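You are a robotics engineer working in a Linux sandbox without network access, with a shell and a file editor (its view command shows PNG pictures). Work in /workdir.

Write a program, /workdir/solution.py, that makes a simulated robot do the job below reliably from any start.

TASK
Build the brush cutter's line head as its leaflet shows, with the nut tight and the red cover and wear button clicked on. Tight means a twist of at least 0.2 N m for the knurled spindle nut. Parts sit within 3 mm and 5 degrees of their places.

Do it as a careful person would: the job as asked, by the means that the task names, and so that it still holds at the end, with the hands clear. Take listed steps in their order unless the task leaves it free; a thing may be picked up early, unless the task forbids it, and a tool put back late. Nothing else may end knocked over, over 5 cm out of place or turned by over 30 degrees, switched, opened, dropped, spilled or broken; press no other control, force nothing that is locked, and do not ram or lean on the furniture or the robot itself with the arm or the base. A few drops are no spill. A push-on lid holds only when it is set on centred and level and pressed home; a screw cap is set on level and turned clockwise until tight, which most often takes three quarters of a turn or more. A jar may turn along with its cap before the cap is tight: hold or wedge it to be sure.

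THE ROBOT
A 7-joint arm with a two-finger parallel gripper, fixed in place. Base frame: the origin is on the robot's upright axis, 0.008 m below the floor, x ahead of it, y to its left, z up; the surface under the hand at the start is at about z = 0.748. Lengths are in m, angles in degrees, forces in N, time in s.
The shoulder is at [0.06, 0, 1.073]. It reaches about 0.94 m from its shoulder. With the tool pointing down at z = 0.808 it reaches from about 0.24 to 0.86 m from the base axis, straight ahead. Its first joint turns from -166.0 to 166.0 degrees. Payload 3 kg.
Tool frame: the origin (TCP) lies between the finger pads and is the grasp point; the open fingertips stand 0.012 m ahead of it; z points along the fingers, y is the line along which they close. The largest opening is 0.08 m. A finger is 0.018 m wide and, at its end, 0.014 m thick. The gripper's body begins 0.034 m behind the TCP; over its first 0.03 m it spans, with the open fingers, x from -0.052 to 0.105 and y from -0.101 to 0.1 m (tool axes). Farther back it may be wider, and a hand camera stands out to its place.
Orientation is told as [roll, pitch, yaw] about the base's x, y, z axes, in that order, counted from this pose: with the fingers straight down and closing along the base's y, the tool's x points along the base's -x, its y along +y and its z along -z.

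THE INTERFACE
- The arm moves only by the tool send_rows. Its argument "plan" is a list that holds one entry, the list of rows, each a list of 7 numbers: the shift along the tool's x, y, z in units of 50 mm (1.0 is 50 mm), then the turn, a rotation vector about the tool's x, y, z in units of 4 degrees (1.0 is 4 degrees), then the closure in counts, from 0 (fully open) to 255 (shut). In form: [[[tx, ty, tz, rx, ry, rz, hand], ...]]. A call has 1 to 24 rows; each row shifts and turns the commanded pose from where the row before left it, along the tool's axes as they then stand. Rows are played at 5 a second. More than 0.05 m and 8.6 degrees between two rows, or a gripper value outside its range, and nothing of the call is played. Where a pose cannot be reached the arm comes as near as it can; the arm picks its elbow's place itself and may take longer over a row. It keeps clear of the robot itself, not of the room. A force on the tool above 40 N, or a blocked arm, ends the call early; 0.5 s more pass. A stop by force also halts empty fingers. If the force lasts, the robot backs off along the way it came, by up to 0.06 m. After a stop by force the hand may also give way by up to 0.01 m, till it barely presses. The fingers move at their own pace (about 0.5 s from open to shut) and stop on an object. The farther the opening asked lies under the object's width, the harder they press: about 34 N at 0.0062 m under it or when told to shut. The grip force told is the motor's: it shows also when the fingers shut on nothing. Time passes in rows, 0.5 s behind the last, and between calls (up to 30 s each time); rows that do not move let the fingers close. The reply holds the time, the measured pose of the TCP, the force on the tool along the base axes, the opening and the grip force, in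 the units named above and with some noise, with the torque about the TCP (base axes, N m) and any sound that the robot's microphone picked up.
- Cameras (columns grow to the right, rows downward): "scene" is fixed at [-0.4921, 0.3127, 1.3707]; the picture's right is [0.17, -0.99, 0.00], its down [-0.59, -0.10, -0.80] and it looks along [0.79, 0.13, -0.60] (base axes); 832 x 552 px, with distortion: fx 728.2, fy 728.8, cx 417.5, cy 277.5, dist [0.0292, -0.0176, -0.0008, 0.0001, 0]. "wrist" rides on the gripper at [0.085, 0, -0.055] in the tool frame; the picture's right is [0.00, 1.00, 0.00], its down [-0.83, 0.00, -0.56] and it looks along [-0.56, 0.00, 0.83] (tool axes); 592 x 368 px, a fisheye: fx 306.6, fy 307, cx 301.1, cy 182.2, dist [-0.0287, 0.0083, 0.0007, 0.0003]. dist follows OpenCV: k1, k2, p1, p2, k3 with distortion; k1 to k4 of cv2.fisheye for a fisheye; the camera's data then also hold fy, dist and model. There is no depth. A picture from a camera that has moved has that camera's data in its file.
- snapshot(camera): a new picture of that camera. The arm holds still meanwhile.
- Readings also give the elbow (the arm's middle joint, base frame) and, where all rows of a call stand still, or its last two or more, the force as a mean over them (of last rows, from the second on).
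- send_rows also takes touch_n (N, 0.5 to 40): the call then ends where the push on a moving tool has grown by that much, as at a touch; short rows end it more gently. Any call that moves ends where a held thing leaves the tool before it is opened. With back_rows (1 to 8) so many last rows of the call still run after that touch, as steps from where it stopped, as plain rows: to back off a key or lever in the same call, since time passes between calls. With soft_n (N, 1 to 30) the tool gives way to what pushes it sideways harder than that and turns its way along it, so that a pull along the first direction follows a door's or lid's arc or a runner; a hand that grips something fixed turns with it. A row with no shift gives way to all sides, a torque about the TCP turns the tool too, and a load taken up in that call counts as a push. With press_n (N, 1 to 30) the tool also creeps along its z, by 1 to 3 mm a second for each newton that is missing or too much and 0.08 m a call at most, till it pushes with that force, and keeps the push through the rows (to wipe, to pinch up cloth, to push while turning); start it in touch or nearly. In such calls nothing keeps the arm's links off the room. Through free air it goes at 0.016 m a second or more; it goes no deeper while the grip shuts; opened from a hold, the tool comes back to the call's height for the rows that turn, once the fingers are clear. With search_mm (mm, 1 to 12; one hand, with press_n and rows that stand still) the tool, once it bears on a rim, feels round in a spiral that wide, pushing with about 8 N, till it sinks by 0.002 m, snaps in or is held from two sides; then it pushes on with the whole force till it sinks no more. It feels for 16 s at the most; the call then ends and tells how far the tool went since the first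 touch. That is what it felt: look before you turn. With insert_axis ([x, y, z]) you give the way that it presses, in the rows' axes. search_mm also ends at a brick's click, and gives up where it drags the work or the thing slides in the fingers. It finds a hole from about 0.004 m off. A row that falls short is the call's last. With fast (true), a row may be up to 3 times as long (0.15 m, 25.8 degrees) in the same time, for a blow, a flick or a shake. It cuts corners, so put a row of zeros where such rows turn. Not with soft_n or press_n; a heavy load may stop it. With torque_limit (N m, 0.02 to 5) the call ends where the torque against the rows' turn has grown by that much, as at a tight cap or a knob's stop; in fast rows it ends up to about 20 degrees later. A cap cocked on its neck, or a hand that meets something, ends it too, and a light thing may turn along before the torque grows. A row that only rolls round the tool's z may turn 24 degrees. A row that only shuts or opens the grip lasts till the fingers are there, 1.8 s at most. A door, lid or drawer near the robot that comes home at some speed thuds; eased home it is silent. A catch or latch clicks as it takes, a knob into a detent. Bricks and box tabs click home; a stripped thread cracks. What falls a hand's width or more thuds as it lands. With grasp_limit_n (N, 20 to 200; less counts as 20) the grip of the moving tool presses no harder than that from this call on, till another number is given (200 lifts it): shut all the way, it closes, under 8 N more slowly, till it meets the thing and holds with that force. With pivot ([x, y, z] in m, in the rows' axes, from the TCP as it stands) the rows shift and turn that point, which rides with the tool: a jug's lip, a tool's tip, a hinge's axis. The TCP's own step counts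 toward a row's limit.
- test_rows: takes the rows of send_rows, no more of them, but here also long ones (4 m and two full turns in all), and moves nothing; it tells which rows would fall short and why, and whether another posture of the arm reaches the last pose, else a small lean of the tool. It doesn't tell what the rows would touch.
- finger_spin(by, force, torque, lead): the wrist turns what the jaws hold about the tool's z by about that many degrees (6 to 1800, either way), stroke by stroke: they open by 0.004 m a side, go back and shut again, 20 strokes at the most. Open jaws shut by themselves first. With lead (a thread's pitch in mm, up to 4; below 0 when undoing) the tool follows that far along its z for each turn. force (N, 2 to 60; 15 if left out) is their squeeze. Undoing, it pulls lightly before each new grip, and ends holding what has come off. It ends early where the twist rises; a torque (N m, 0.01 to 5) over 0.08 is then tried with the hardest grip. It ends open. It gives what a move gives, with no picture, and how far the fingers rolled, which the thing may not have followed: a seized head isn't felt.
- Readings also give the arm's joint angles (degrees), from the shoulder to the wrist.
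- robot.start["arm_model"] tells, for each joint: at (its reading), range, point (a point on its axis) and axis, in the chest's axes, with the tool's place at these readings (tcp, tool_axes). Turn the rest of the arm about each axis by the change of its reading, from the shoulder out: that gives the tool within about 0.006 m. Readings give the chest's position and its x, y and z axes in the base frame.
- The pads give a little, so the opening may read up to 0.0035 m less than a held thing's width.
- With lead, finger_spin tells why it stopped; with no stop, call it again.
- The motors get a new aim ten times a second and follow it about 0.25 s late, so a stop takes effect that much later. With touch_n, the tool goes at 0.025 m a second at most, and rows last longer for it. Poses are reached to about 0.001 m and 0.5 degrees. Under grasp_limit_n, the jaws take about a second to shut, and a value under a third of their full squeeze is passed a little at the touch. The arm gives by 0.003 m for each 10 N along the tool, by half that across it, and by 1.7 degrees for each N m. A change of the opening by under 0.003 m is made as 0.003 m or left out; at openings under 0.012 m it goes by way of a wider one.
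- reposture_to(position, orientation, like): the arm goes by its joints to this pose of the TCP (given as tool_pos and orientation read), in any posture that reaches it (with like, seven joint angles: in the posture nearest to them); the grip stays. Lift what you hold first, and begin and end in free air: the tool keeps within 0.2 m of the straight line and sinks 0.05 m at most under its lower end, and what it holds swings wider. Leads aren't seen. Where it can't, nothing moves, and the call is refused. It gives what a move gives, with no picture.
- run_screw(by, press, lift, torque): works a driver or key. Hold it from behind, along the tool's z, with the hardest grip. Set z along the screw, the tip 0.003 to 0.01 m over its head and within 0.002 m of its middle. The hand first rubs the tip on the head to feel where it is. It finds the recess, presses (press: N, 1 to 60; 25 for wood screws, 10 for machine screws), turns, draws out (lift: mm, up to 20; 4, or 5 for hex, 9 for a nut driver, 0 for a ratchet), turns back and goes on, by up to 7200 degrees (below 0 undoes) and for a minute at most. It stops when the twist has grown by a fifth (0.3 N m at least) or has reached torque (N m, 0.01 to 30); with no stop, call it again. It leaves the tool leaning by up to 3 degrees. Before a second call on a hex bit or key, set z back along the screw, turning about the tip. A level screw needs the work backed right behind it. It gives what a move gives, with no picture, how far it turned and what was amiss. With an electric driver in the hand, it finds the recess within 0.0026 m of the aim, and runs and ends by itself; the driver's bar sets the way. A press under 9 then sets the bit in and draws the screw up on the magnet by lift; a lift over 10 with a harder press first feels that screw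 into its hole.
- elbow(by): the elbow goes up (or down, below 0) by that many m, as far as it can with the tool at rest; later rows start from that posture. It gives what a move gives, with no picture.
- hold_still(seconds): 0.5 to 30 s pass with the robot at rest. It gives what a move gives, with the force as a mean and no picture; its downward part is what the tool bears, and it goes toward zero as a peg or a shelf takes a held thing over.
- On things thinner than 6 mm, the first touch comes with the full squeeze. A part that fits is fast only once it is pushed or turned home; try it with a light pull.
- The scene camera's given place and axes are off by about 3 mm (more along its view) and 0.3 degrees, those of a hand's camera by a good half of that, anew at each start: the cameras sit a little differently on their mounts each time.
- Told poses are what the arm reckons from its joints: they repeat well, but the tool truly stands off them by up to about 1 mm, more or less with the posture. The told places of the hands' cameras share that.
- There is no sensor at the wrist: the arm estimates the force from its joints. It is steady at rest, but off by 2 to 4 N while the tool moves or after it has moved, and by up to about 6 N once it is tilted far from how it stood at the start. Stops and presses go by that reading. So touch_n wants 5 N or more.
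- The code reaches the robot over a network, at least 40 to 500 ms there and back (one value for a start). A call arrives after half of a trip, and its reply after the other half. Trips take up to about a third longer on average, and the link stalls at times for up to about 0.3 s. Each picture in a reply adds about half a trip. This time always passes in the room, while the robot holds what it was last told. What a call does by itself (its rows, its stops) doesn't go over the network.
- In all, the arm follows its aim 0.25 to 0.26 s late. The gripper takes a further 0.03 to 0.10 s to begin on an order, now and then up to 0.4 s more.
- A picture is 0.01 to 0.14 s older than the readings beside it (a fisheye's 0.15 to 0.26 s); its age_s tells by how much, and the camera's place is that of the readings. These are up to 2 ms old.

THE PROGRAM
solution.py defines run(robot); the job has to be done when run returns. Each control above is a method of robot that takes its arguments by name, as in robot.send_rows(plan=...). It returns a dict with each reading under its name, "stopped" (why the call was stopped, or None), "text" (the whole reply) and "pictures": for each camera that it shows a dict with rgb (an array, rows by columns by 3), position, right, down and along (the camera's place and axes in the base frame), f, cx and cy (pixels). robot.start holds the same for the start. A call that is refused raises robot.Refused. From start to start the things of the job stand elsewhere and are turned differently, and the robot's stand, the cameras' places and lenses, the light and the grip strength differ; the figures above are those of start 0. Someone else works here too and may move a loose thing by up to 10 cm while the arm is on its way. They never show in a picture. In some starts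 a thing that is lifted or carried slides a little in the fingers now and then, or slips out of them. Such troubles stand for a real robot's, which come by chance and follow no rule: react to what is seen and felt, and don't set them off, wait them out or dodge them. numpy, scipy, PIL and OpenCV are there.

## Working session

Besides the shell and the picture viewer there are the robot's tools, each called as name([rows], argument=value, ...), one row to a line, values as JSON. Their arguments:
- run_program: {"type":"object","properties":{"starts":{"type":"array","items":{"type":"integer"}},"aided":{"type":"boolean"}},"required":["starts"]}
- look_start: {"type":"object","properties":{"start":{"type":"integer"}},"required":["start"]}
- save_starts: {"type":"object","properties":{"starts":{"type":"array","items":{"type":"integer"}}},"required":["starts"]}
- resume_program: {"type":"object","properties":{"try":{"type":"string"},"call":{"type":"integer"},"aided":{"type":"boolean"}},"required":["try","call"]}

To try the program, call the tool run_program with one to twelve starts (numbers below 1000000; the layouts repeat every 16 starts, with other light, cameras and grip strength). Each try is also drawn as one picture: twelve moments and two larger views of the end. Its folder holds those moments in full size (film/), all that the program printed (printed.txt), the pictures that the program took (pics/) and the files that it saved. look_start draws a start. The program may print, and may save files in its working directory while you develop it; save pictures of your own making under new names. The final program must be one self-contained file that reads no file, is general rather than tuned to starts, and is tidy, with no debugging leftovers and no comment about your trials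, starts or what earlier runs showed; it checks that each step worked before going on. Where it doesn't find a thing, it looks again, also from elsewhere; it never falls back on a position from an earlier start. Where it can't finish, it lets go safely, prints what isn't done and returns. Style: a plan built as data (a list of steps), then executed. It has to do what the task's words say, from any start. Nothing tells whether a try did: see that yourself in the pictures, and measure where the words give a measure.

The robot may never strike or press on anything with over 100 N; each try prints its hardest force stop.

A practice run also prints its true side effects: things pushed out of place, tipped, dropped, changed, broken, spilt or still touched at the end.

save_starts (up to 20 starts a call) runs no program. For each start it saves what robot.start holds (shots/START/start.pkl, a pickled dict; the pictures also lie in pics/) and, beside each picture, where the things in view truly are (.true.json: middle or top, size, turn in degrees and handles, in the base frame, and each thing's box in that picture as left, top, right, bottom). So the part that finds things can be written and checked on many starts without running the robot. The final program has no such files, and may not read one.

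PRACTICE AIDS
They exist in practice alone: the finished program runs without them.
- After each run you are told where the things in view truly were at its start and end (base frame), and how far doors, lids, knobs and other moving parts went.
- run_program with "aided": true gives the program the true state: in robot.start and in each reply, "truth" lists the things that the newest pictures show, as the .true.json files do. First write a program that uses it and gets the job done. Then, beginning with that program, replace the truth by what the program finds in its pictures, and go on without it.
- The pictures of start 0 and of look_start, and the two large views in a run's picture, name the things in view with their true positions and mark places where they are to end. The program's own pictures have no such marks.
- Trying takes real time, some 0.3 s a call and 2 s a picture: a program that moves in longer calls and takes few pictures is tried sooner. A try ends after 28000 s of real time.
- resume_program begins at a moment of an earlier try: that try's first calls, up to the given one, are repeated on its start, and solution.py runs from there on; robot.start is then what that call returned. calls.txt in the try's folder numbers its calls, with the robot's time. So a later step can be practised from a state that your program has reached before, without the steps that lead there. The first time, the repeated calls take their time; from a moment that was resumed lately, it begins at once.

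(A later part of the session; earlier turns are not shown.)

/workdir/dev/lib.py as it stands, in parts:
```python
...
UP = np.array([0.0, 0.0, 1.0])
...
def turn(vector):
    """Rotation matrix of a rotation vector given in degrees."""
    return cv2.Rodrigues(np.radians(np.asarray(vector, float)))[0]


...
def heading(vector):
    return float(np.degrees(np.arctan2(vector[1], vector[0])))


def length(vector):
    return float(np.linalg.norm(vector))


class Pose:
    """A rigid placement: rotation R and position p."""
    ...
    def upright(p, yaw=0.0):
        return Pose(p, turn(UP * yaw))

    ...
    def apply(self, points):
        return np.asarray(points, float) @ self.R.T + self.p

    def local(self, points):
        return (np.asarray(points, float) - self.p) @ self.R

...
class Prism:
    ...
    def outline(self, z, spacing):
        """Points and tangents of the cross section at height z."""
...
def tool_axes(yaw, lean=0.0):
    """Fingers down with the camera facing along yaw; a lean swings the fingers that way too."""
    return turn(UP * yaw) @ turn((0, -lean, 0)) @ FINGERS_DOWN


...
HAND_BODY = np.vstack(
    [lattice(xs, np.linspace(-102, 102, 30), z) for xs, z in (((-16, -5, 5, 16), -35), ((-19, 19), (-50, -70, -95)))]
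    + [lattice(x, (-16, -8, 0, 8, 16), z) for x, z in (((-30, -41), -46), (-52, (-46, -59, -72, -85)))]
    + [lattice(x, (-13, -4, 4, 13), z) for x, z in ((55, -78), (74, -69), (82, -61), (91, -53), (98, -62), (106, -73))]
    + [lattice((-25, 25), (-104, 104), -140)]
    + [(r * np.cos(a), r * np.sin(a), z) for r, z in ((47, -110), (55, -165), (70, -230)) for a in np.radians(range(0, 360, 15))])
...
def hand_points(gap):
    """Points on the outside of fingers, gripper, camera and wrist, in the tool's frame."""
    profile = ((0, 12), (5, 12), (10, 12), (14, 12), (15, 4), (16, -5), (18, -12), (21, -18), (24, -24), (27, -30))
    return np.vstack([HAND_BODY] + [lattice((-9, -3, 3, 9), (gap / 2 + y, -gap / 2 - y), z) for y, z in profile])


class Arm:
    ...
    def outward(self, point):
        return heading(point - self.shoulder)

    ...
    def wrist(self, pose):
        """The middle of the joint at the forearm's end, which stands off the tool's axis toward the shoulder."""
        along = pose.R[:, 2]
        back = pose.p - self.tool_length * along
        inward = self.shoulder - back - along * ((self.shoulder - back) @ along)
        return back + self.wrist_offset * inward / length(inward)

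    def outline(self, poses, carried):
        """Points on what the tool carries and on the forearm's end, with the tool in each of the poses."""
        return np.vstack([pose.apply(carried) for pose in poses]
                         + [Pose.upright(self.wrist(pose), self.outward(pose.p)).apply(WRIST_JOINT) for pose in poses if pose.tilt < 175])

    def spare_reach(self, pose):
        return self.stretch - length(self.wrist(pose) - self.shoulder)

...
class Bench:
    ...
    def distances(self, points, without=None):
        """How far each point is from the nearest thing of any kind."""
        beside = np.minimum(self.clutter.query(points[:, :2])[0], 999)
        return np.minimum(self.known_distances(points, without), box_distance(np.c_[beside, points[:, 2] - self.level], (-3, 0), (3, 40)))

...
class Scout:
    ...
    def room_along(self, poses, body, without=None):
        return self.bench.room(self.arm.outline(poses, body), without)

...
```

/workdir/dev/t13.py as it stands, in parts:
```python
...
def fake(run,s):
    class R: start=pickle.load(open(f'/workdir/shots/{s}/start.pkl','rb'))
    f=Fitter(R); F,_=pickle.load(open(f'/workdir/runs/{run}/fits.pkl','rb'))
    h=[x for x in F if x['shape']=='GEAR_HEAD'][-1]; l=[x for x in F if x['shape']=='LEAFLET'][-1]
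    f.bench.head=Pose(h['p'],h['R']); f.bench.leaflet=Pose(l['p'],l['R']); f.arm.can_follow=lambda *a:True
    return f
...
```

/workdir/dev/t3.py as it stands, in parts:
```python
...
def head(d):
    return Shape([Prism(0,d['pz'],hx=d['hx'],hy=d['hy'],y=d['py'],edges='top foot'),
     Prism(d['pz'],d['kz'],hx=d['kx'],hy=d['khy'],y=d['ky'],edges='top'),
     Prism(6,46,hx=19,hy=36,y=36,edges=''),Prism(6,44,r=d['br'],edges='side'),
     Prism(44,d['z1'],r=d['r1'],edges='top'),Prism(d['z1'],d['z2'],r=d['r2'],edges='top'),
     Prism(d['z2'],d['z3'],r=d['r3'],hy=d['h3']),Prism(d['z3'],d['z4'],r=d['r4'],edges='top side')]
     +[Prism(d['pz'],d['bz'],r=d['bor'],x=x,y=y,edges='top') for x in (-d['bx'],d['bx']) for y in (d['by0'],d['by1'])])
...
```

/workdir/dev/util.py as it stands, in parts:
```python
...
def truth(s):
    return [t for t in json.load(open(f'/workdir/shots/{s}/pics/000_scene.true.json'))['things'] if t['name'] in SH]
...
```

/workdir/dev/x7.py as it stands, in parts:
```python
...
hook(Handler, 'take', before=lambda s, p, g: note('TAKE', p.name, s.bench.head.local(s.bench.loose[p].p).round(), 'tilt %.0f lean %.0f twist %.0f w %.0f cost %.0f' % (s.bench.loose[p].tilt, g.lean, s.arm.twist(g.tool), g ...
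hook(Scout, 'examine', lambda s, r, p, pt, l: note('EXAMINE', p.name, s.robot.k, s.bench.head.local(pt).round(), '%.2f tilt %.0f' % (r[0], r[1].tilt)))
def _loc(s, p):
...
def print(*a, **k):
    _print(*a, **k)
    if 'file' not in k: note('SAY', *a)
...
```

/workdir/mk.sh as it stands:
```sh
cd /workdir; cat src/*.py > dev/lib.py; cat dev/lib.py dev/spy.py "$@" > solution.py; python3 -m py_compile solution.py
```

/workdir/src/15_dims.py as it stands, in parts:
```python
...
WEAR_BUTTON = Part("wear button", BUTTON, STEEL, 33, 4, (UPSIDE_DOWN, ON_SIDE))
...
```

run_program(starts=[100,101,102,103,104,105,106,107,108,109,110,111], aided=true)

```text
start 100: the program ran to its end; ended at 103 s after 41 calls; force stops 0; side effects: none; picture: runs/022_start100/film.png
truly, at the start (base frame, m): grass cup middle [0.487, 0.174, 0.738], turned -179.0 degrees; drive plate middle [0.279, 0.356, 0.738], turned -85.0 degrees; spool housing middle [0.412, 0.446, 0.75], turned -104.0 degrees; line eyelet middle [0.527, 0.474, 0.742], turned -59.0 degrees; line eyelet middle [0.471, 0.551, 0.742], turned 159.0 degrees; bump spring middle [0.426, 0.293, 0.743], turned 97.0 degrees; wound line spool middle [0.613, 0.164, 0.751], turned 66.0 degrees; bump knob middle [0.737, 0.279, 0.746], turned -157.0 degrees; knurled spindle nut middle [0.437, 0.602, 0.743], turned 138.0 degrees; spool cover middle [0.83, 0.17, 0.742], turned -158.0 degrees; wear button middle [0.505, 0.273, 0.74], turned 122.0 degrees
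truly, at the end (base frame, m): grass cup middle [0.487, 0.174, 0.738], turned -179.0 degrees; drive plate middle [0.279, 0.356, 0.738], turned -85.0 degrees; spool housing middle [0.412, 0.446, 0.75], turned -104.0 degrees; line eyelet middle [0.527, 0.474, 0.742], turned -59.0 degrees; line eyelet middle [0.471, 0.551, 0.742], turned 159.0 degrees; bump spring middle [0.426, 0.293, 0.743], turned 97.0 degrees; wound line spool middle [0.613, 0.164, 0.751], turned 66.0 degrees; bump knob middle [0.737, 0.279, 0.746], turned -157.0 degrees; knurled spindle nut middle [0.437, 0.602, 0.743], turned 138.0 degrees; spool cover middle [0.83, 0.17, 0.742], turned -158.0 degrees; wear button middle [0.505, 0.273, 0.74], turned 122.0 degrees; line head leaflet middle [0.784, 0.479, 0.865], turned -42.0 degrees; base gasket middle [0.801, -0.041, 0.748], turned -40.0 degrees
CRASH

start 101: the program ran to its end; ended at 90 s after 41 calls; force stops 0; side effects: none; picture: runs/022_start101/film.png
truly, at the start (base frame, m): grass cup middle [0.341, 0.344, 0.744], turned 157.0 degrees; drive plate middle [0.501, 0.57, 0.744], turned 41.0 degrees; spool housing middle [0.432, 0.403, 0.756], turned -137.0 degrees; line eyelet middle [0.68, 0.121, 0.747], turned 82.0 degrees; line eyelet middle [0.517, 0.195, 0.747], turned 62.0 degrees; bump spring middle [0.633, -0.025, 0.748], turned 108.0 degrees; wound line spool middle [0.596, 0.148, 0.757], turned -146.0 degrees; bump knob middle [0.443, 0.152, 0.752], turned 146.0 degrees; knurled spindle nut middle [0.455, 0.291, 0.749], turned -145.0 degrees; spool cover middle [0.719, 0.021, 0.748], turned -151.0 degrees; wear button middle [0.662, 0.205, 0.745], turned 73.0 degrees
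truly, at the end (base frame, m): grass cup middle [0.341, 0.344, 0.744], turned 157.0 degrees; drive plate middle [0.501, 0.57, 0.744], turned 41.0 degrees; spool housing middle [0.432, 0.403, 0.756], turned -137.0 degrees; line eyelet middle [0.68, 0.121, 0.747], turned 82.0 degrees; line eyelet middle [0.517, 0.195, 0.747], turned 62.0 degrees; bump spring middle [0.633, -0.025, 0.748], turned 108.0 degrees; wound line spool middle [0.596, 0.148, 0.757], turned -146.0 degrees; bump knob middle [0.443, 0.152, 0.752], turned 146.0 degrees; knurled spindle nut middle [0.455, 0.291, 0.749], turned -145.0 degrees; spool cover middle [0.719, 0.021, 0.748], turned -151.0 degrees; wear button middle [0.662, 0.205, 0.745], turned 73.0 degrees; base gasket middle [0.758, -0.127, 0.754], turned -46.0 degrees; cylinder head middle [0.862, -0.047, 0.752], turned -46.0 degrees; copper head gasket middle [0.821, -0.192, 0.754], turned -46.0 degrees; cylinder barrel middle [0.933, -0.125, 0.762], turned -46.0 degrees; yellow nut driver middle [0.924, -0.342, 0.753], turned -46.0 degrees
CRASH

start 102: the program ran to its end; ended at 86 s after 41 calls; force stops 0; side effects: none; picture: runs/022_start102/film.png
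truly, at the start (base frame, m): grass cup middle [0.455, 0.18, 0.738], turned -143.0 degrees; drive plate middle [0.416, 0.334, 0.738], turned -23.0 degrees; spool housing middle [0.481, 0.438, 0.75], turned -162.0 degrees; line eyelet middle [0.752, 0.313, 0.742], turned -114.0 degrees; line eyelet middle [0.312, 0.395, 0.742], turned -73.0 degrees; bump spring middle [0.524, 0.145, 0.743], turned 103.0 degrees; wound line spool middle [0.747, 0.166, 0.751], turned 137.0 degrees; bump knob middle [0.568, 0.094, 0.746], turned -38.0 degrees; knurled spindle nut middle [0.568, 0.376, 0.743], turned -171.0 degrees; spool cover middle [0.78, 0.024, 0.742], turned -149.0 degrees; wear button middle [0.498, 0.261, 0.74], turned -36.0 degrees
truly, at the end (base frame, m): grass cup middle [0.455, 0.18, 0.738], turned -143.0 degrees; drive plate middle [0.416, 0.334, 0.738], turned -23.0 degrees; spool housing middle [0.481, 0.438, 0.75], turned -162.0 degrees; line eyelet middle [0.752, 0.313, 0.742], turned -114.0 degrees; line eyelet middle [0.312, 0.395, 0.742], turned -73.0 degrees; bump spring middle [0.524, 0.145, 0.743], turned 103.0 degrees; wound line spool middle [0.747, 0.166, 0.751], turned 137.0 degrees; bump knob middle [0.568, 0.094, 0.746], turned -38.0 degrees; knurled spindle nut middle [0.568, 0.376, 0.743], turned -171.0 degrees; wear button middle [0.498, 0.261, 0.74], turned -36.0 degrees; line head leaflet middle [0.797, 0.476, 0.865], turned -55.0 degrees
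CRASH

start 103: the program ran to its end; ended at 90 s after 41 calls; force stops 0; side effects: none; picture: runs/022_start103/film.png
truly, at the start (base frame, m): grass cup middle [0.236, 0.441, 0.737], turned -87.0 degrees; drive plate middle [0.408, 0.353, 0.737], turned 54.0 degrees; spool housing middle [0.392, 0.535, 0.749], turned -57.0 degrees; line eyelet middle [0.286, 0.489, 0.74], turned 169.0 degrees; line eyelet middle [0.572, 0.274, 0.74], turned -164.0 degrees; bump spring middle [0.445, 0.428, 0.741], turned -139.0 degrees; wound line spool middle [0.686, 0.169, 0.75], turned 161.0 degrees; bump knob middle [0.654, 0.292, 0.745], turned -34.0 degrees; knurled spindle nut middle [0.479, 0.596, 0.742], turned -113.0 degrees; spool cover middle [0.792, 0.235, 0.741], turned -30.0 degrees; wear button middle [0.703, 0.374, 0.738], turned 103.0 degrees
truly, at the end (base frame, m): grass cup middle [0.236, 0.441, 0.737], turned -87.0 degrees; drive plate middle [0.408, 0.353, 0.737], turned 54.0 degrees; spool housing middle [0.392, 0.535, 0.749], turned -57.0 degrees; line eyelet middle [0.286, 0.489, 0.74], turned 169.0 degrees; line eyelet middle [0.572, 0.274, 0.74], turned -164.0 degrees; bump spring middle [0.445, 0.428, 0.741], turned -139.0 degrees; wound line spool middle [0.686, 0.169, 0.75], turned 161.0 degrees; knurled spindle nut middle [0.479, 0.596, 0.742], turned -113.0 degrees; spool cover middle [0.792, 0.235, 0.741], turned -30.0 degrees; wear button middle [0.703, 0.374, 0.738], turned 103.0 degrees; line head leaflet middle [0.726, 0.58, 0.864], turned -39.0 degrees
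CRASH

start 104: the program ran to its end; ended at 97 s after 41 calls; force stops 0; side effects: none; picture: runs/022_start104/film.png
truly, at the start (base frame, m): grass cup middle [0.096, 0.552, 0.743], turned -94.0 degrees; drive plate middle [0.007, 0.37, 0.743], turned 83.0 degrees; spool housing middle [0.12, 0.428, 0.755], turned -5.0 degrees; line eyelet middle [0.344, 0.658, 0.746], turned 19.0 degrees; line eyelet middle [0.016, 0.629, 0.746], turned 66.0 degrees; bump spring middle [0.412, 0.6, 0.747], turned 53.0 degrees; wound line spool middle [0.513, 0.353, 0.756], turned -54.0 degrees; bump knob middle [0.202, 0.58, 0.751], turned 86.0 degrees; knurled spindle nut middle [0.478, 0.569, 0.748], turned -117.0 degrees; spool cover middle [0.353, 0.386, 0.747], turned -170.0 degrees; wear button middle [0.472, 0.452, 0.744], turned 95.0 degrees
truly, at the end (base frame, m): grass cup middle [0.096, 0.552, 0.743], turned -94.0 degrees; drive plate middle [0.007, 0.37, 0.743], turned 83.0 degrees; spool housing middle [0.12, 0.428, 0.755], turned -5.0 degrees; line eyelet middle [0.344, 0.658, 0.746], turned 19.0 degrees; line eyelet middle [0.016, 0.629, 0.746], turned 66.0 degrees; bump spring middle [0.412, 0.6, 0.747], turned 53.0 degrees; wound line spool middle [0.513, 0.353, 0.756], turned -54.0 degrees; bump knob middle [0.202, 0.58, 0.751], turned 86.0 degrees; knurled spindle nut middle [0.478, 0.569, 0.748], turned -117.0 degrees; spool cover middle [0.353, 0.386, 0.747], turned -170.0 degrees; wear button middle [0.472, 0.452, 0.744], turned 95.0 degrees; base gasket middle [0.703, 0.365, 0.752], turned -5.0 degrees; cylinder head middle [0.729, 0.493, 0.751], turned -5.0 degrees; line head leaflet middle [0.357, 0.797, 0.869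], turned -10.0 degrees; cylinder barrel middle [0.833, 0.481, 0.761], turned -5.0 degrees
CRASH

start 105: the program ran to its end; ended at 95 s after 41 calls; force stops 0; side effects: none; picture: runs/022_start105/film.png
truly, at the start (base frame, m): grass cup middle [0.393, 0.398, 0.752], turned -129.0 degrees; drive plate middle [0.092, 0.62, 0.752], turned -52.0 degrees; spool housing middle [0.091, 0.477, 0.764], turned -35.0 degrees; line eyelet middle [-0.008, 0.409, 0.755], turned -35.0 degrees; line eyelet middle [0.115, 0.765, 0.755], turned 153.0 degrees; bump spring middle [0.202, 0.464, 0.756], turned -48.0 degrees; wound line spool middle [0.431, 0.525, 0.765], turned 154.0 degrees; bump knob middle [0.267, 0.466, 0.76], turned -81.0 degrees; knurled spindle nut middle [0.192, 0.533, 0.757], turned 87.0 degrees; spool cover middle [0.57, 0.571, 0.756], turned 168.0 degrees; wear button middle [0.492, 0.415, 0.753], turned 62.0 degrees
truly, at the end (base frame, m): grass cup middle [0.393, 0.398, 0.752], turned -129.0 degrees; drive plate middle [0.092, 0.62, 0.752], turned -52.0 degrees; spool housing middle [0.091, 0.477, 0.764], turned -35.0 degrees; line eyelet middle [-0.008, 0.409, 0.755], turned -35.0 degrees; line eyelet middle [0.115, 0.765, 0.755], turned 153.0 degrees; bump spring middle [0.202, 0.464, 0.756], turned -48.0 degrees; wound line spool middle [0.431, 0.525, 0.765], turned 154.0 degrees; bump knob middle [0.267, 0.466, 0.76], turned -81.0 degrees; knurled spindle nut middle [0.192, 0.533, 0.757], turned 87.0 degrees; spool cover middle [0.57, 0.571, 0.756], turned 168.0 degrees; wear button middle [0.492, 0.415, 0.753], turned 62.0 degrees; base gasket middle [0.697, 0.433, 0.761], turned -3.0 degrees; cylinder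 head middle [0.72, 0.562, 0.76], turned -3.0 degrees; copper head gasket middle [0.787, 0.428, 0.761], turned -3.0 degrees; cylinder barrel middle [0.824, 0.553, 0.77], turned -3.0 degrees; line head leaflet middle [0.389, 0.817, 0.878], turned -6.0 degrees
CRASH

start 106: the program ran to its end; ended at 88 s after 41 calls; force stops 0; side effects: none; picture: runs/022_start106/film.png
truly, at the start (base frame, m): grass cup middle [0.438, 0.259, 0.747], turned 97.0 degrees; drive plate middle [0.328, 0.269, 0.747], turned 130.0 degrees; spool housing middle [0.414, 0.427, 0.759], turned -78.0 degrees; line eyelet middle [0.317, 0.466, 0.751], turned 125.0 degrees; line eyelet middle [0.205, 0.282, 0.751], turned -172.0 degrees; bump spring middle [0.548, 0.356, 0.752], turned 65.0 degrees; wound line spool middle [0.5, 0.074, 0.76], turned 142.0 degrees; bump knob middle [0.645, 0.07, 0.755], turned -49.0 degrees; knurled spindle nut middle [0.365, 0.212, 0.752], turned -168.0 degrees; spool cover middle [0.778, 0.03, 0.751], turned 150.0 degrees; wear button middle [0.619, 0.157, 0.749], turned -146.0 degrees
truly, at the end (base frame, m): grass cup middle [0.438, 0.259, 0.747], turned 97.0 degrees; drive plate middle [0.328, 0.269, 0.747], turned 130.0 degrees; spool housing middle [0.414, 0.427, 0.759], turned -78.0 degrees; line eyelet middle [0.317, 0.466, 0.751], turned 125.0 degrees; line eyelet middle [0.205, 0.282, 0.751], turned -172.0 degrees; bump spring middle [0.548, 0.356, 0.752], turned 65.0 degrees; wound line spool middle [0.5, 0.074, 0.76], turned 142.0 degrees; knurled spindle nut middle [0.365, 0.212, 0.752], turned -168.0 degrees; line head leaflet middle [0.757, 0.38, 0.874], turned -39.0 degrees
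CRASH

start 107: the program ran to its end; ended at 101 s after 41 calls; force stops 0; side effects: none; picture: runs/022_start107/film.png
truly, at the start (base frame, m): grass cup middle [0.126, 0.637, 0.737], turned -66.0 degrees; drive plate middle [-0.015, 0.721, 0.737], turned -175.0 degrees; spool housing middle [0.093, 0.477, 0.749], turned -26.0 degrees; line eyelet middle [0.239, 0.461, 0.74], turned -93.0 degrees; line eyelet middle [0.044, 0.771, 0.74], turned 128.0 degrees; bump spring middle [0.37, 0.498, 0.741], turned -51.0 degrees; wound line spool middle [0.452, 0.627, 0.75], turned 119.0 degrees; bump knob middle [0.405, 0.39, 0.745], turned -128.0 degrees; knurled spindle nut middle [0.083, 0.38, 0.742], turned 27.0 degrees; spool cover middle [0.525, 0.5, 0.741], turned -173.0 degrees; wear button middle [0.325, 0.409, 0.738], turned 124.0 degrees; base gasket middle [0.668, 0.41, 0.747], turned 0.0 degrees; cylinder head middle [0.683, 0.54, 0.745], turned 0.0 degrees; copper head gasket middle [0.758, 0.41, 0.746], turned 0.0 degrees
truly, at the end (base frame, m): grass cup middle [0.126, 0.637, 0.737], turned -66.0 degrees; drive plate middle [-0.015, 0.721, 0.737], turned -175.0 degrees; spool housing middle [0.093, 0.477, 0.749], turned -26.0 degrees; line eyelet middle [0.239, 0.461, 0.74], turned -93.0 degrees; line eyelet middle [0.044, 0.771, 0.74], turned 128.0 degrees; bump spring middle [0.37, 0.498, 0.741], turned -51.0 degrees; wound line spool middle [0.452, 0.627, 0.75], turned 119.0 degrees; bump knob middle [0.405, 0.39, 0.745], turned -128.0 degrees; knurled spindle nut middle [0.083, 0.38, 0.742], turned 27.0 degrees; spool cover middle [0.525, 0.5, 0.741], turned -173.0 degrees; wear button middle [0.325, 0.409,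 0.738], turned 124.0 degrees; line head leaflet middle [0.295, 0.808, 0.864], turned -2.0 degrees
CRASH

start 108: the program ran to its end; ended at 94 s after 41 calls; force stops 0; side effects: none; picture: runs/022_start108/film.png
truly, at the start (base frame, m): grass cup middle [0.642, 0.193, 0.745], turned -175.0 degrees; drive plate middle [0.622, 0.463, 0.745], turned 57.0 degrees; spool housing middle [0.43, 0.491, 0.757], turned -35.0 degrees; line eyelet middle [0.401, 0.356, 0.748], turned 152.0 degrees; line eyelet middle [0.292, 0.382, 0.748], turned -53.0 degrees; bump spring middle [0.559, 0.085, 0.749], turned -128.0 degrees; wound line spool middle [0.49, 0.36, 0.758], turned -67.0 degrees; bump knob middle [0.469, 0.227, 0.753], turned 125.0 degrees; knurled spindle nut middle [0.591, 0.603, 0.75], turned 23.0 degrees; spool cover middle [0.762, 0.112, 0.749], turned 112.0 degrees; wear button middle [0.685, -0.014, 0.746], turned 122.0 degrees
truly, at the end (base frame, m): grass cup middle [0.642, 0.193, 0.745], turned -175.0 degrees; drive plate middle [0.622, 0.463, 0.745], turned 57.0 degrees; spool housing middle [0.43, 0.491, 0.757], turned -35.0 degrees; line eyelet middle [0.401, 0.356, 0.748], turned 152.0 degrees; line eyelet middle [0.292, 0.382, 0.748], turned -53.0 degrees; bump spring middle [0.559, 0.085, 0.749], turned -128.0 degrees; wound line spool middle [0.49, 0.36, 0.758], turned -67.0 degrees; bump knob middle [0.469, 0.227, 0.753], turned 125.0 degrees; knurled spindle nut middle [0.591, 0.603, 0.75], turned 23.0 degrees; spool cover middle [0.762, 0.112, 0.749], turned 112.0 degrees; wear button middle [0.685, -0.014, 0.746], turned 122.0 degrees; base gasket middle [0.804, -0.069, 0.755], turned -47.0 degrees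; copper head gasket middle [0.866, -0.135, 0.754], turned -47.0 degrees; cylinder head middle [0.91, 0.009, 0.753], turned -47.0 degrees; cylinder barrel middle [0.979, -0.07, 0.763], turned -47.0 degrees; yellow nut driver middle [0.966, -0.287, 0.754], turned -47.0 degrees
CRASH

start 109: the program ran to its end; ended at 94 s after 41 calls; force stops 0; side effects: none; picture: runs/022_start109/film.png
truly, at the start (base frame, m): grass cup middle [0.074, 0.468, 0.754], turned -60.0 degrees; drive plate middle [-0.047, 0.427, 0.754], turned -156.0 degrees; spool housing middle [0.259, 0.442, 0.766], turned 175.0 degrees; line eyelet middle [-0.071, 0.658, 0.757], turned -172.0 degrees; line eyelet middle [-0.005, 0.507, 0.757], turned 16.0 degrees; bump spring middle [0.529, 0.543, 0.758], turned -18.0 degrees; wound line spool middle [0.476, 0.445, 0.767], turned -87.0 degrees; bump knob middle [0.071, 0.633, 0.762], turned 139.0 degrees; knurled spindle nut middle [0.367, 0.505, 0.759], turned 157.0 degrees; spool cover middle [0.395, 0.655, 0.758], turned 70.0 degrees; wear button middle [0.114, 0.544, 0.755], turned -10.0 degrees
truly, at the end (base frame, m): grass cup middle [0.074, 0.468, 0.754], turned -60.0 degrees; drive plate middle [-0.047, 0.427, 0.754], turned -156.0 degrees; spool housing middle [0.259, 0.442, 0.766], turned 175.0 degrees; line eyelet middle [-0.071, 0.658, 0.757], turned -172.0 degrees; line eyelet middle [-0.005, 0.507, 0.757], turned 16.0 degrees; wound line spool middle [0.476, 0.445, 0.767], turned -87.0 degrees; bump knob middle [0.071, 0.633, 0.762], turned 139.0 degrees; knurled spindle nut middle [0.367, 0.505, 0.759], turned 157.0 degrees; spool cover middle [0.395, 0.655, 0.758], turned 70.0 degrees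; wear button middle [0.114, 0.544, 0.755], turned -10.0 degrees; line head leaflet middle [0.173, 0.839, 0.881], turned 1.0 degrees
CRASH

start 110: the program ran to its end; ended at 91 s after 41 calls; force stops 0; side effects: none; picture: runs/022_start110/film.png
truly, at the start (base frame, m): grass cup middle [0.313, 0.611, 0.756], turned 76.0 degrees; drive plate middle [0.067, 0.78, 0.756], turned 105.0 degrees; spool housing middle [0.061, 0.635, 0.768], turned -175.0 degrees; line eyelet middle [0.044, 0.547, 0.759], turned -53.0 degrees; line eyelet middle [0.405, 0.723, 0.759], turned -50.0 degrees; bump spring middle [0.184, 0.536, 0.76], turned 98.0 degrees; wound line spool middle [0.41, 0.647, 0.769], turned -77.0 degrees; bump knob middle [0.399, 0.506, 0.764], turned 24.0 degrees; knurled spindle nut middle [0.151, 0.746, 0.761], turned 114.0 degrees; spool cover middle [0.562, 0.668, 0.76], turned 40.0 degrees; wear button middle [0.384, 0.84, 0.757], turned -176.0 degrees
truly, at the end (base frame, m): grass cup middle [0.313, 0.611, 0.756], turned 76.0 degrees; drive plate middle [0.067, 0.78, 0.756], turned 105.0 degrees; spool housing middle [0.061, 0.635, 0.768], turned -175.0 degrees; line eyelet middle [0.044, 0.547, 0.759], turned -53.0 degrees; line eyelet middle [0.405, 0.723, 0.759], turned -50.0 degrees; bump spring middle [0.184, 0.536, 0.76], turned 98.0 degrees; wound line spool middle [0.41, 0.647, 0.769], turned -77.0 degrees; bump knob middle [0.399, 0.506, 0.764], turned 24.0 degrees; knurled spindle nut middle [0.151, 0.746, 0.761], turned 114.0 degrees; spool cover middle [0.562, 0.668, 0.76], turned 40.0 degrees; wear button middle [0.384, 0.84, 0.757], turned -176.0 degrees
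CRASH

start 111: the program ran to its end; ended at 102 s after 41 calls; force stops 0; side effects: none; picture: runs/022_start111/film.png
truly, at the start (base frame, m): grass cup middle [0.563, 0.302, 0.751], turned -138.0 degrees; drive plate middle [0.487, 0.279, 0.751], turned 126.0 degrees; spool housing middle [0.514, 0.468, 0.763], turned -20.0 degrees; line eyelet middle [0.615, 0.169, 0.755], turned 53.0 degrees; line eyelet middle [0.563, 0.605, 0.755], turned -68.0 degrees; bump spring middle [0.799, 0.151, 0.756], turned -29.0 degrees; wound line spool middle [0.764, 0.253, 0.764], turned 44.0 degrees; bump knob middle [0.462, 0.356, 0.759], turned -122.0 degrees; knurled spindle nut middle [0.329, 0.428, 0.756], turned -21.0 degrees; spool cover middle [0.738, 0.057, 0.755], turned 60.0 degrees; wear button middle [0.593, 0.395, 0.753], turned -72.0 degrees
truly, at the end (base frame, m): grass cup middle [0.563, 0.302, 0.751], turned -138.0 degrees; drive plate middle [0.487, 0.279, 0.751], turned 126.0 degrees; spool housing middle [0.514, 0.468, 0.763], turned -20.0 degrees; line eyelet middle [0.615, 0.169, 0.755], turned 53.0 degrees; line eyelet middle [0.563, 0.605, 0.755], turned -68.0 degrees; bump spring middle [0.799, 0.151, 0.756], turned -29.0 degrees; wound line spool middle [0.764, 0.253, 0.764], turned 44.0 degrees; bump knob middle [0.462, 0.356, 0.759], turned -122.0 degrees; knurled spindle nut middle [0.329, 0.428, 0.756], turned -21.0 degrees; spool cover middle [0.738, 0.057, 0.755], turned 60.0 degrees; wear button middle [0.593, 0.395, 0.753], turned -72.0 degrees; cylinder head middle [0.951, 0.036, 0.759], turned -47.0 degrees; base gasket middle [0.845, -0.042, 0.761], turned -47.0 degrees; copper head gasket middle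 [0.907, -0.108, 0.761], turned -47.0 degrees; cylinder barrel middle [1.02, -0.043, 0.769], turned -47.0 degrees; line head leaflet middle [0.827, 0.496, 0.878], turned -39.0 degrees
CRASH
```

```bash
cd /workdir; for s in 100 105 110; do tail -4 runs/022_start$s/log.txt | head -2; done; cd dev; python3 - <<'E'
from util import *
for s in (14,30,46,62):
    for t in truth(s):
        c=np.array(t['centre'])*1000
        if length(c[:2]-[60,0])>800: print(s,t['name'],c,round(length(c[:2]-[60,0])),round(length(c-[60,0,1073])))
E
ls -d /workdir/runs/*start30
```

```text
              ~~~~~^^^^^^^^^^^^^^^
TypeError: <lambda>() missing 1 required positional argument: 'l'
              ~~~~~^^^^^^^^^^^^^^^
TypeError: <lambda>() missing 1 required positional argument: 'l'
              ~~~~~^^^^^^^^^^^^^^^
TypeError: <lambda>() missing 1 required positional argument: 'l'
14 spool cover [870.  75. 745.] 813 877
14 wear button [866. 323. 743.] 868 929
30 line eyelet [405. 723. 759.] 801 860
30 spool cover [562. 668. 759.] 836 893
30 wear button [384. 840. 757.] 900 954
46 spool cover [870.  75. 741.] 813 879
46 wear button [866. 323. 739.] 868 930
62 spool cover [870.  75. 748.] 813 876
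62 wear button [866. 323. 745.] 868 928
/workdir/runs/006_start30
```

```bash
cd /workdir; sed -i 's/lambda s, r, p, pt, l:/lambda s, r, p, pt:/' dev/x7.py; sh mk.sh dev/x7.py; rm -rf runs/022_*; df -h /workdir | tail -1
```

```text
/dev/vda        252G  3.5G   78G   5% /
```

save_starts(starts=[78,94,110,126,142,158,174,190,206,222,238,254])

```text
shots/78: start.pkl, pics/000_scene.true.json, pics/000_wrist.true.json
shots/94: start.pkl, pics/000_scene.true.json, pics/000_wrist.true.json
shots/110: start.pkl, pics/000_scene.true.json, pics/000_wrist.true.json
shots/126: start.pkl, pics/000_scene.true.json, pics/000_wrist.true.json
shots/142: start.pkl, pics/000_scene.true.json, pics/000_wrist.true.json
shots/158: start.pkl, pics/000_scene.true.json, pics/000_wrist.true.json
shots/174: start.pkl, pics/000_scene.true.json, pics/000_wrist.true.json
shots/190: start.pkl, pics/000_scene.true.json, pics/000_wrist.true.json
shots/206: start.pkl, pics/000_scene.true.json, pics/000_wrist.true.json
shots/222: start.pkl, pics/000_scene.true.json, pics/000_wrist.true.json
shots/238: start.pkl, pics/000_scene.true.json, pics/000_wrist.true.json
shots/254: start.pkl, pics/000_scene.true.json, pics/000_wrist.true.json
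```

save_starts(starts=[32,33,34,35,36,37,38,39,40,41,42,43,44,45,47,50,51,58,60,63])

```text
shots/32: start.pkl, pics/000_scene.true.json, pics/000_wrist.true.json
shots/33: start.pkl, pics/000_scene.true.json, pics/000_wrist.true.json
shots/34: start.pkl, pics/000_scene.true.json, pics/000_wrist.true.json
shots/35: start.pkl, pics/000_scene.true.json, pics/000_wrist.true.json
shots/36: start.pkl, pics/000_scene.true.json, pics/000_wrist.true.json
shots/37: start.pkl, pics/000_scene.true.json, pics/000_wrist.true.json
shots/38: start.pkl, pics/000_scene.true.json, pics/000_wrist.true.json
shots/39: start.pkl, pics/000_scene.true.json, pics/000_wrist.true.json
shots/40: start.pkl, pics/000_scene.true.json, pics/000_wrist.true.json
shots/41: start.pkl, pics/000_scene.true.json, pics/000_wrist.true.json
shots/42: start.pkl, pics/000_scene.true.json, pics/000_wrist.true.json
shots/43: start.pkl, pics/000_scene.true.json, pics/000_wrist.true.json
shots/44: start.pkl, pics/000_scene.true.json, pics/000_wrist.true.json
shots/45: start.pkl, pics/000_scene.true.json, pics/000_wrist.true.json
shots/47: start.pkl, pics/000_scene.true.json, pics/000_wrist.true.json
shots/50: start.pkl, pics/000_scene.true.json, pics/000_wrist.true.json
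shots/51: start.pkl, pics/000_scene.true.json, pics/000_wrist.true.json
shots/58: start.pkl, pics/000_scene.true.json, pics/000_wrist.true.json
shots/60: start.pkl, pics/000_scene.true.json, pics/000_wrist.true.json
shots/63: start.pkl, pics/000_scene.true.json, pics/000_wrist.true.json
```

```bash
cd /workdir/dev; python3 - <<'E'
from util import *
import os,collections
G=collections.defaultdict(list)
for s in sorted(map(int,os.listdir('/workdir/shots'))):
    T=truth(s); C=np.array([t['centre'] for t in T])*1000; r=np.linalg.norm(C[:,:2]-[60,0],axis=1)
    c=[t for t in T if t['name']=='spool cover'][0]['centre']
    G[s%16,round(heading(c)/5)*5,round(r.min()/5)*5,round(r.max()/5)*5].append((s,round(T[0]['foot_top_z'][0]*1000)))
for k,v in sorted(G.items()): print(k,v)
E
```

```text
(0, 45, 415, 750) [(0, 748), (16, 731), (32, 742)]
(1, 10, 355, 730) [(1, 743), (17, 745), (33, 734)]
(2, 45, 460, 810) [(2, 737), (18, 746), (34, 748), (50, 741)]
(3, 10, 400, 825) [(3, 736), (19, 733), (35, 742), (51, 735)]
(4, 10, 420, 790) [(4, 744), (20, 735), (36, 743)]
(5, 0, 410, 720) [(5, 744), (21, 749), (37, 731)]
(6, 0, 435, 760) [(6, 731), (22, 741), (38, 738)]
(7, 15, 475, 770) [(7, 731), (23, 742), (39, 735)]
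(8, 50, 375, 715) [(8, 732), (24, 745), (40, 744)]
(9, 45, 415, 765) [(9, 734), (25, 732), (41, 733)]
(10, -90, 300, 780) [(10, 732), (58, 747)]
(10, 0, 315, 720) [(26, 744), (42, 746)]
(11, 45, 380, 770) [(11, 745), (27, 741), (43, 742)]
(12, 10, 445, 805) [(12, 736), (28, 744), (44, 737), (60, 737)]
(13, 60, 440, 735) [(13, 743), (29, 734), (45, 740)]
(14, 5, 505, 870) [(14, 735), (46, 731), (62, 738), (78, 745), (94, 738), (142, 733), (174, 739), (190, 745), (206, 739), (238, 742), (254, 732)]
(14, 50, 545, 900) [(30, 749), (110, 750), (126, 747), (158, 747), (222, 748)]
(15, 5, 505, 785) [(15, 739), (31, 748), (47, 735), (63, 733)]
```

```bash
cd /workdir/dev; cat > t22.py <<'E'
from t13 import *
f=fake('021_start14',30); b=f.bench; W=Pose.upright((0,0,12),45); b.head=W@b.head; b.leaflet=W@b.leaflet
pose=Pose.upright(b.head.apply((130,120,0))); print(pose.p,b.head.local(f.arm.shoulder),b.head.local(b.leaflet.p),b.leaflet.yaw-b.head.yaw)
out=turn(UP*f.arm.outward(pose.p))[:,0]
for lean in (26,28,30,32,34,36,38,42):
  for aside in (-20,-10,0,10,20):
    row=[]
    for short in (0,5,10,15,20,25):
        a=np.radians(lean); t=Pose(pose.p-short*out+UP*(4+12*np.cos(a)+9*np.sin(a)),tool_axes(f.arm.outward(pose.p)+aside,lean))
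        row.append('%5.1f/%4.1f'%(f.arm.spare_reach(t),f.room_along([t],hand_points(49),WEAR_BUTTON)))
    if aside==0 or lean in(30,36): print(lean,aside,*row,b.head.local(f.arm.wrist(t)))
E
python3 t22.py
```

```text
[382.49 839.57 747.5 ] [-258.35 -690.99  325.51] [ 64.21 173.49   4.93] 1.7785869655052906
26 0 -27.3/18.9 -22.4/18.9 -17.5/15.1 -12.6/11.3  -7.7/ 8.8  -2.9/ 6.9 [ 45.86 -55.71 166.25]
28 0 -23.6/13.0 -18.8/13.0 -13.9/13.2  -9.0/ 9.5  -4.1/ 7.2   0.7/ 6.1 [ 43.68 -60.26 160.33]
30 -20 -24.4/ 4.3 -19.5/ 2.1 -14.6/-0.1  -9.8/-2.2  -4.9/-4.4  -0.0/-6.5 [ 26.36 -51.66 159.42]
30 -10 -21.3/ 8.2 -16.4/ 8.2 -11.6/ 9.5  -6.7/12.7  -1.9/11.1   3.0/ 9.0 [ 33.78 -59.45 155.59]
30 0 -20.3/ 6.8 -15.5/ 7.2 -10.6/ 9.5  -5.7/ 7.7  -0.9/ 5.7   4.0/ 5.3 [ 41.59 -64.62 154.21]
30 10 -21.3/ 7.1 -16.4/ 5.7 -11.6/ 4.4  -6.7/-0.2  -1.9/-3.5   3.0/-5.8 [ 50.52 -67.47 155.59]
30 20 -24.4/ 0.4 -19.5/-1.7 -14.6/-3.9  -9.8/-5.8  -4.9/-5.8  -0.0/-5.8 [ 61.24 -68.36 159.42]
32 0 -17.3/ 1.9 -12.5/ 6.2  -7.6/ 8.6  -2.8/ 5.9   2.1/ 4.3   6.9/ 4.3 [ 39.6  -68.78 147.91]
34 0 -14.7/ 3.8  -9.8/ 2.1  -5.0/ 2.1  -0.1/ 2.1   4.7/ 2.8   9.5/ 2.8 [ 37.7  -72.74 141.43]
36 -20 -16.2/ 2.4 -11.4/ 1.8  -6.5/-0.3  -1.7/-2.5   3.1/-4.6   8.0/-6.8 [ 21.35 -63.09 142.5 ]
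36 -10 -13.3/-0.3  -8.4/-2.4  -3.6/-2.4   1.2/ 0.6   6.0/ 2.4  10.9/ 2.4 [ 28.83 -71.47 136.89]
36 0 -12.3/-0.3  -7.5/-2.6  -2.7/-1.0   2.1/ 2.4   7.0/ 1.3  11.8/ 1.3 [ 35.91 -76.49 134.79]
36 10 -13.3/-1.0  -8.4/-2.4  -3.6/-2.4   1.2/-2.0   6.0/-4.9  10.9/-9.1 [ 44.25 -78.86 136.89]
36 20 -16.2/ 0.2 -11.4/-1.9  -6.5/-4.1  -1.7/-6.3   3.1/-8.4   8.0/-9.1 [ 55.47 -79.43 142.5 ]
38 0 -10.4/-2.3  -5.6/-1.6  -0.7/ 2.0   4.1/ 1.2   8.9/-0.3  13.7/-0.3 [ 34.21 -80.03 127.99]
42 0  -7.5/-0.3  -2.7/ 1.3   2.1/-2.0   6.9/-2.1  11.6/-3.5  16.4/-3.6 [ 31.14 -86.45 113.94]
```

```bash
cd /workdir/dev; cat >> t22.py <<'E'
print()
for lean,short in ((30,22),(34,17),(36,14),(38,12),(42,9)):
  for aside in (-10,-5,0):
    a=np.radians(lean); t=Pose(pose.p-short*out+UP*(1.5+12*np.cos(a)+9*np.sin(a)),tool_axes(f.arm.outward(pose.p)+aside,lean))
    H=hand_points(49); P=f.arm.outline([t],H); d=b.distances(P); n=len(H)
    i=d[:n].argmin(); j=n+d[n:].argmin()
    print(lean,short,aside,'spare %.1f'%f.arm.spare_reach(t),'hand',round(d[i],1),H[i],b.head.local(P[i]),'knuckle',round(d[j],1),b.head.local(P[j]),'lowest body',b.head.local(t.apply(HAND_BODY))[:,2].min().round(1))
E
python3 t22.py | tail -15
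```

```text
30 22 -10 spare -0.5 hand 10.3 [106.  13. -73.] [35.26  3.39 26.61] knuckle 13.8 [-4.34 -0.18 94.2 ] lowest body 16.8
30 22 -5 spare 0.2 hand 6.8 [ 19.   80.9 -50. ] [ 29.76 105.64  50.19] knuckle 12.8 [-0.53 -3.07 93.17] lowest body 16.8
30 22 0 spare 0.5 hand 3.2 [ 19.    87.93 -50.  ] [ 23.29 100.75  50.19] knuckle 12.4 [ 3.46 -5.34 92.82] lowest body 16.8
34 17 -10 spare 0.2 hand 3.5 [ 91.  13. -53.] [50.94 26.78  9.54] knuckle 1.5 [-5.74 -3.81 81.86] lowest body 9.5
34 17 -5 spare 0.9 hand 4.1 [ 91.  13. -53.] [58.   20.82  9.54] knuckle 0.1 [-2.07 -6.74 80.51] lowest body 9.5
34 17 0 spare 1.1 hand 1.3 [ 19.    87.93 -50.  ] [ 24.47 103.22  47.31] knuckle 1.1 [ 1.73 -8.95 80.04] lowest body 9.5
36 14 -10 spare -0.4 hand -0.1 [ 91.  13. -53.] [52.41 29.73  5.89] knuckle -0.3 [-5.89 -4.96 75.49] lowest body 5.9
36 14 -5 spare 0.3 hand 3.1 [ 98.  13. -62.] [53.87 14.37  9.06] knuckle 0.2 [-2.37 -7.86 73.94] lowest body 5.9
36 14 0 spare 0.5 hand 3.0 [ 19.    87.93 -50.  ] [ 25.31 104.98  45.78] knuckle 2.1 [ 1.23 -9.99 73.4 ] lowest body 5.9
38 12 -10 spare -0.4 hand -2.2 [ 91.  13. -53.] [53.53 31.89  2.24] knuckle 1.3 [-6.2  -6.88 69.01] lowest body 2.2
38 12 -5 spare 0.3 hand -1.0 [ 98.  13. -62.] [54.91 16.45  5.02] knuckle 2.0 [ 4.9  6.6 82.4] lowest body 2.2
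38 12 0 spare 0.5 hand 3.2 [106.  13. -73.] [57.61 -1.08  8.76] knuckle 2.0 [ 8.21  4.59 81.78] lowest body 2.2
42 9 -10 spare -0.3 hand 0.2 [106.  -4. -73.] [55.1   5.77 -0.24] knuckle -2.7 [ 1.43  5.1  70.99] lowest body -5.1
42 9 -5 spare 0.2 hand 0.2 [106.  13. -73.] [49.98  8.64 -0.24] knuckle -3.3 [ 4.02  2.49 68.58] lowest body -5.1
42 9 0 spare 0.4 hand 3.3 [106.  13. -73.] [59.27  2.39 -0.24] knuckle -1.5 [ 6.43  0.87 67.73] lowest body -5.1
```

```bash
cd /workdir && ls && wc -l src/*.py && cat mk.sh build.sh lg.sh && cat dev/x7.py && cat dev/sum.py
```

```text
__pycache__
build.sh
dev
lg.sh
mk.sh
pics
runs
shots
solution.py
src
start0
   86 src/00_head.py
  129 src/10_shapes.py
   82 src/15_dims.py
  196 src/20_vision.py
  133 src/30_find.py
  178 src/40_arm.py
   89 src/50_room.py
  179 src/60_job.py
  274 src/70_hand.py
  248 src/80_fit.py
 1594 total
cd /workdir; cat src/*.py > dev/lib.py; cat dev/lib.py dev/spy.py "$@" > solution.py; python3 -m py_compile solution.py
cd /workdir; cat src/*.py > dev/lib.py
# brief log of a run
sed -n '/^head/,$p' /workdir/runs/$1/log.txt | grep -v -E '^#[0-9]+ [0-9]+s  plan=[0-9]+ (touch_n=[0-9.]+ )?\[.* g [0-9.]+ [0-9]+( stopped in row [0-9]+: touch)?$' | grep -v -E '^#[0-9]+ (pic|test_rows.*every row is in reach)' | cut -c1-420
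TN = dict(CUP='grass cup', PLATE='drive plate', HOUSING='spool housing', EYELET='line eyelet', SPRING='bump spring', SPOOL='wound line spool', KNOB='bump knob', NUT='knurled spindle nut', COVER='spool cover', BUTTON='wear button')
def true_of(w, part, near):
    T = [t for t in (getattr(w.robot, 'truth', None) or []) if t['name'] == TN[shape_name(part.shape)]]
    return min(T, key=lambda t: length(np.array(t['centre']) * 1000 - near), default=None)
def hook(cls, name, after=None, before=None):
    f = getattr(cls, name)
    def g(s, *a, **k):
        if before: before(s, *a, **k)
        r = f(s, *a, **k)
        if after: after(s, r, *a, **k)
        return r
    setattr(cls, name, g)
def _slip(s, r, view):
    h = s.hold; m = h.part.shape.middle(s.arm.pose @ h.pose); t = true_of(s, h.part, m)
    note('  slip' if h.bias.any() else '  bias', view.picture['k'], '%.2f' % r[0], r[1], 'true', t and ((np.array(t['centre']) * 1000 - m) @ s.arm.pose.R).round(1), t and t['tilt'])
hook(Handler, 'slip_in', _slip)
hook(Handler, 'take', before=lambda s, p, g: note('TAKE', p.name, s.bench.head.local(s.bench.loose[p].p).round(), 'tilt %.0f lean %.0f twist %.0f w %.0f cost %.0f' % (s.bench.loose[p].tilt, g.lean, s.arm.twist(g.tool), g.width, g.cost)))
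hook(Scout, 'examine', lambda s, r, p, pt: note('EXAMINE', p.name, s.robot.k, s.bench.head.local(pt).round(), '%.2f tilt %.0f' % (r[0], r[1].tilt)))
def _loc(s, p):
    if p not in s.bench.loose: note('SEARCH', p.name)
hook(Scout, 'locate', before=_loc)
def _seat(s, r, f):
    seat = s.seat_of(f); F = FITS[-1]; pose = Pose(F['p'], F['R']); t = true_of(s, f.part, f.part.shape.middle(seat))
    note('INSPECT', f.part.name, '%.2f' % F['score'], seat.local(pose.p), round(wrap(pose.yaw - seat.yaw), 1), 'true', t and (seat.local(np.array(t['centre']) * 1000 - UP * f.part.shape.height / 2).round(1), t['tilt']))
hook(Fitter, 'look_on_seat', _seat)
def _around(s, r, pt):
    for t in s.robot.truth or []:
        if t['name'] in TN.values():
            c = np.array(t['centre']) * 1000
            if all(length(sh.middle(p) - c) > 5 for sh, p in s.bench.parts()): note('  UNKNOWN', t['name'], s.bench.head.local(c).round(), 'tilt', t['tilt'], 'pic', s.robot.k)
hook(Scout, 'chart_around', _around)
def _free(s):
    if s.hold and s.arm.gap < 2: note('DROP', s.hold.part.name, s.bench.head.local((s.arm.pose @ s.hold.pose).p).round())
hook(Fitter, 'free_hand', before=_free)
_print = print
def print(*a, **k):
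    _print(*a, **k)
    if 'file' not in k: note('SAY', *a)
hook(Scout, 'measure_gear_head', lambda s, r: note('head', s.bench.head.p, round(s.bench.head.yaw, 1), s.mount))
_last = [None]
def _over(s, r, seat):
    if _last[0] != s.robot.n: note('  over %.1f' % r, seat.local((s.arm.pose @ s.hold.pose).p)[:2])
    _last[0] = s.robot.n
hook(Fitter, 'height_over', _over)
hook(Fitter, 'greatest_twist', lambda s, r: note('  twist %.2f' % r))
_run = run
def run(robot):
    try: _run(Spy(robot))
    except Exception: note(traceback.format_exc()); print('CRASH')
    dump()
# one-line summaries of runs
import glob,re,sys
for r in sorted(glob.glob('/workdir/runs/'+sys.argv[1]+'*'),key=lambda r:int(r.split('start')[1])):
    out=[];n=0;prev=''
    for l in open(r+'/log.txt'):
        w=l.split()
        if l.startswith('TAKE'):
            if n>1: out.append('p%d'%n)
            n=0; m=re.search(r'tilt (\d+) lean (-?\d+)',l); out.append(l[5:].split(' [')[0].split()[-1][:3]+('/t'+m[1] if m[1]!='0' else '')+('/l'+m[2] if m[2]!='0' else ''))
        if l.startswith('  over'): n+=1
        if l.startswith('INSPECT'):
            if n>1: out.append('p%d'%n)
            n=0
        if l.startswith('  slip'):
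            z=float(re.findall(r'-?\d+\.?\d*',l)[4])
            if abs(z)>1.2: out.append('slid%.1f'%z)
        if l.startswith('  twist'): out.append('T'+w[1])
        if l.startswith('DROP'): out.append('DROP'+re.sub(' +',' ',l[l.index('['):].strip()))
        if l.startswith('  UNKNOWN'): out.append('U:'+l[10:].split(' [')[0].split()[-1][:3]+re.sub(' +',' ',l[l.index('['):].strip()))
        if l.startswith('SEARCH'): out.append('S')
        if l.startswith('SAY Try') or l.startswith('SAY Put'): out.append('!'+l.split(': ')[1][:22].strip()+'!')
        if 'passed its limit' in l: out.append('FORCE'+w[0])
        if l.startswith('Traceback'): out.append('CRASH')
    print(r.split('start')[1]+':',*out)
```

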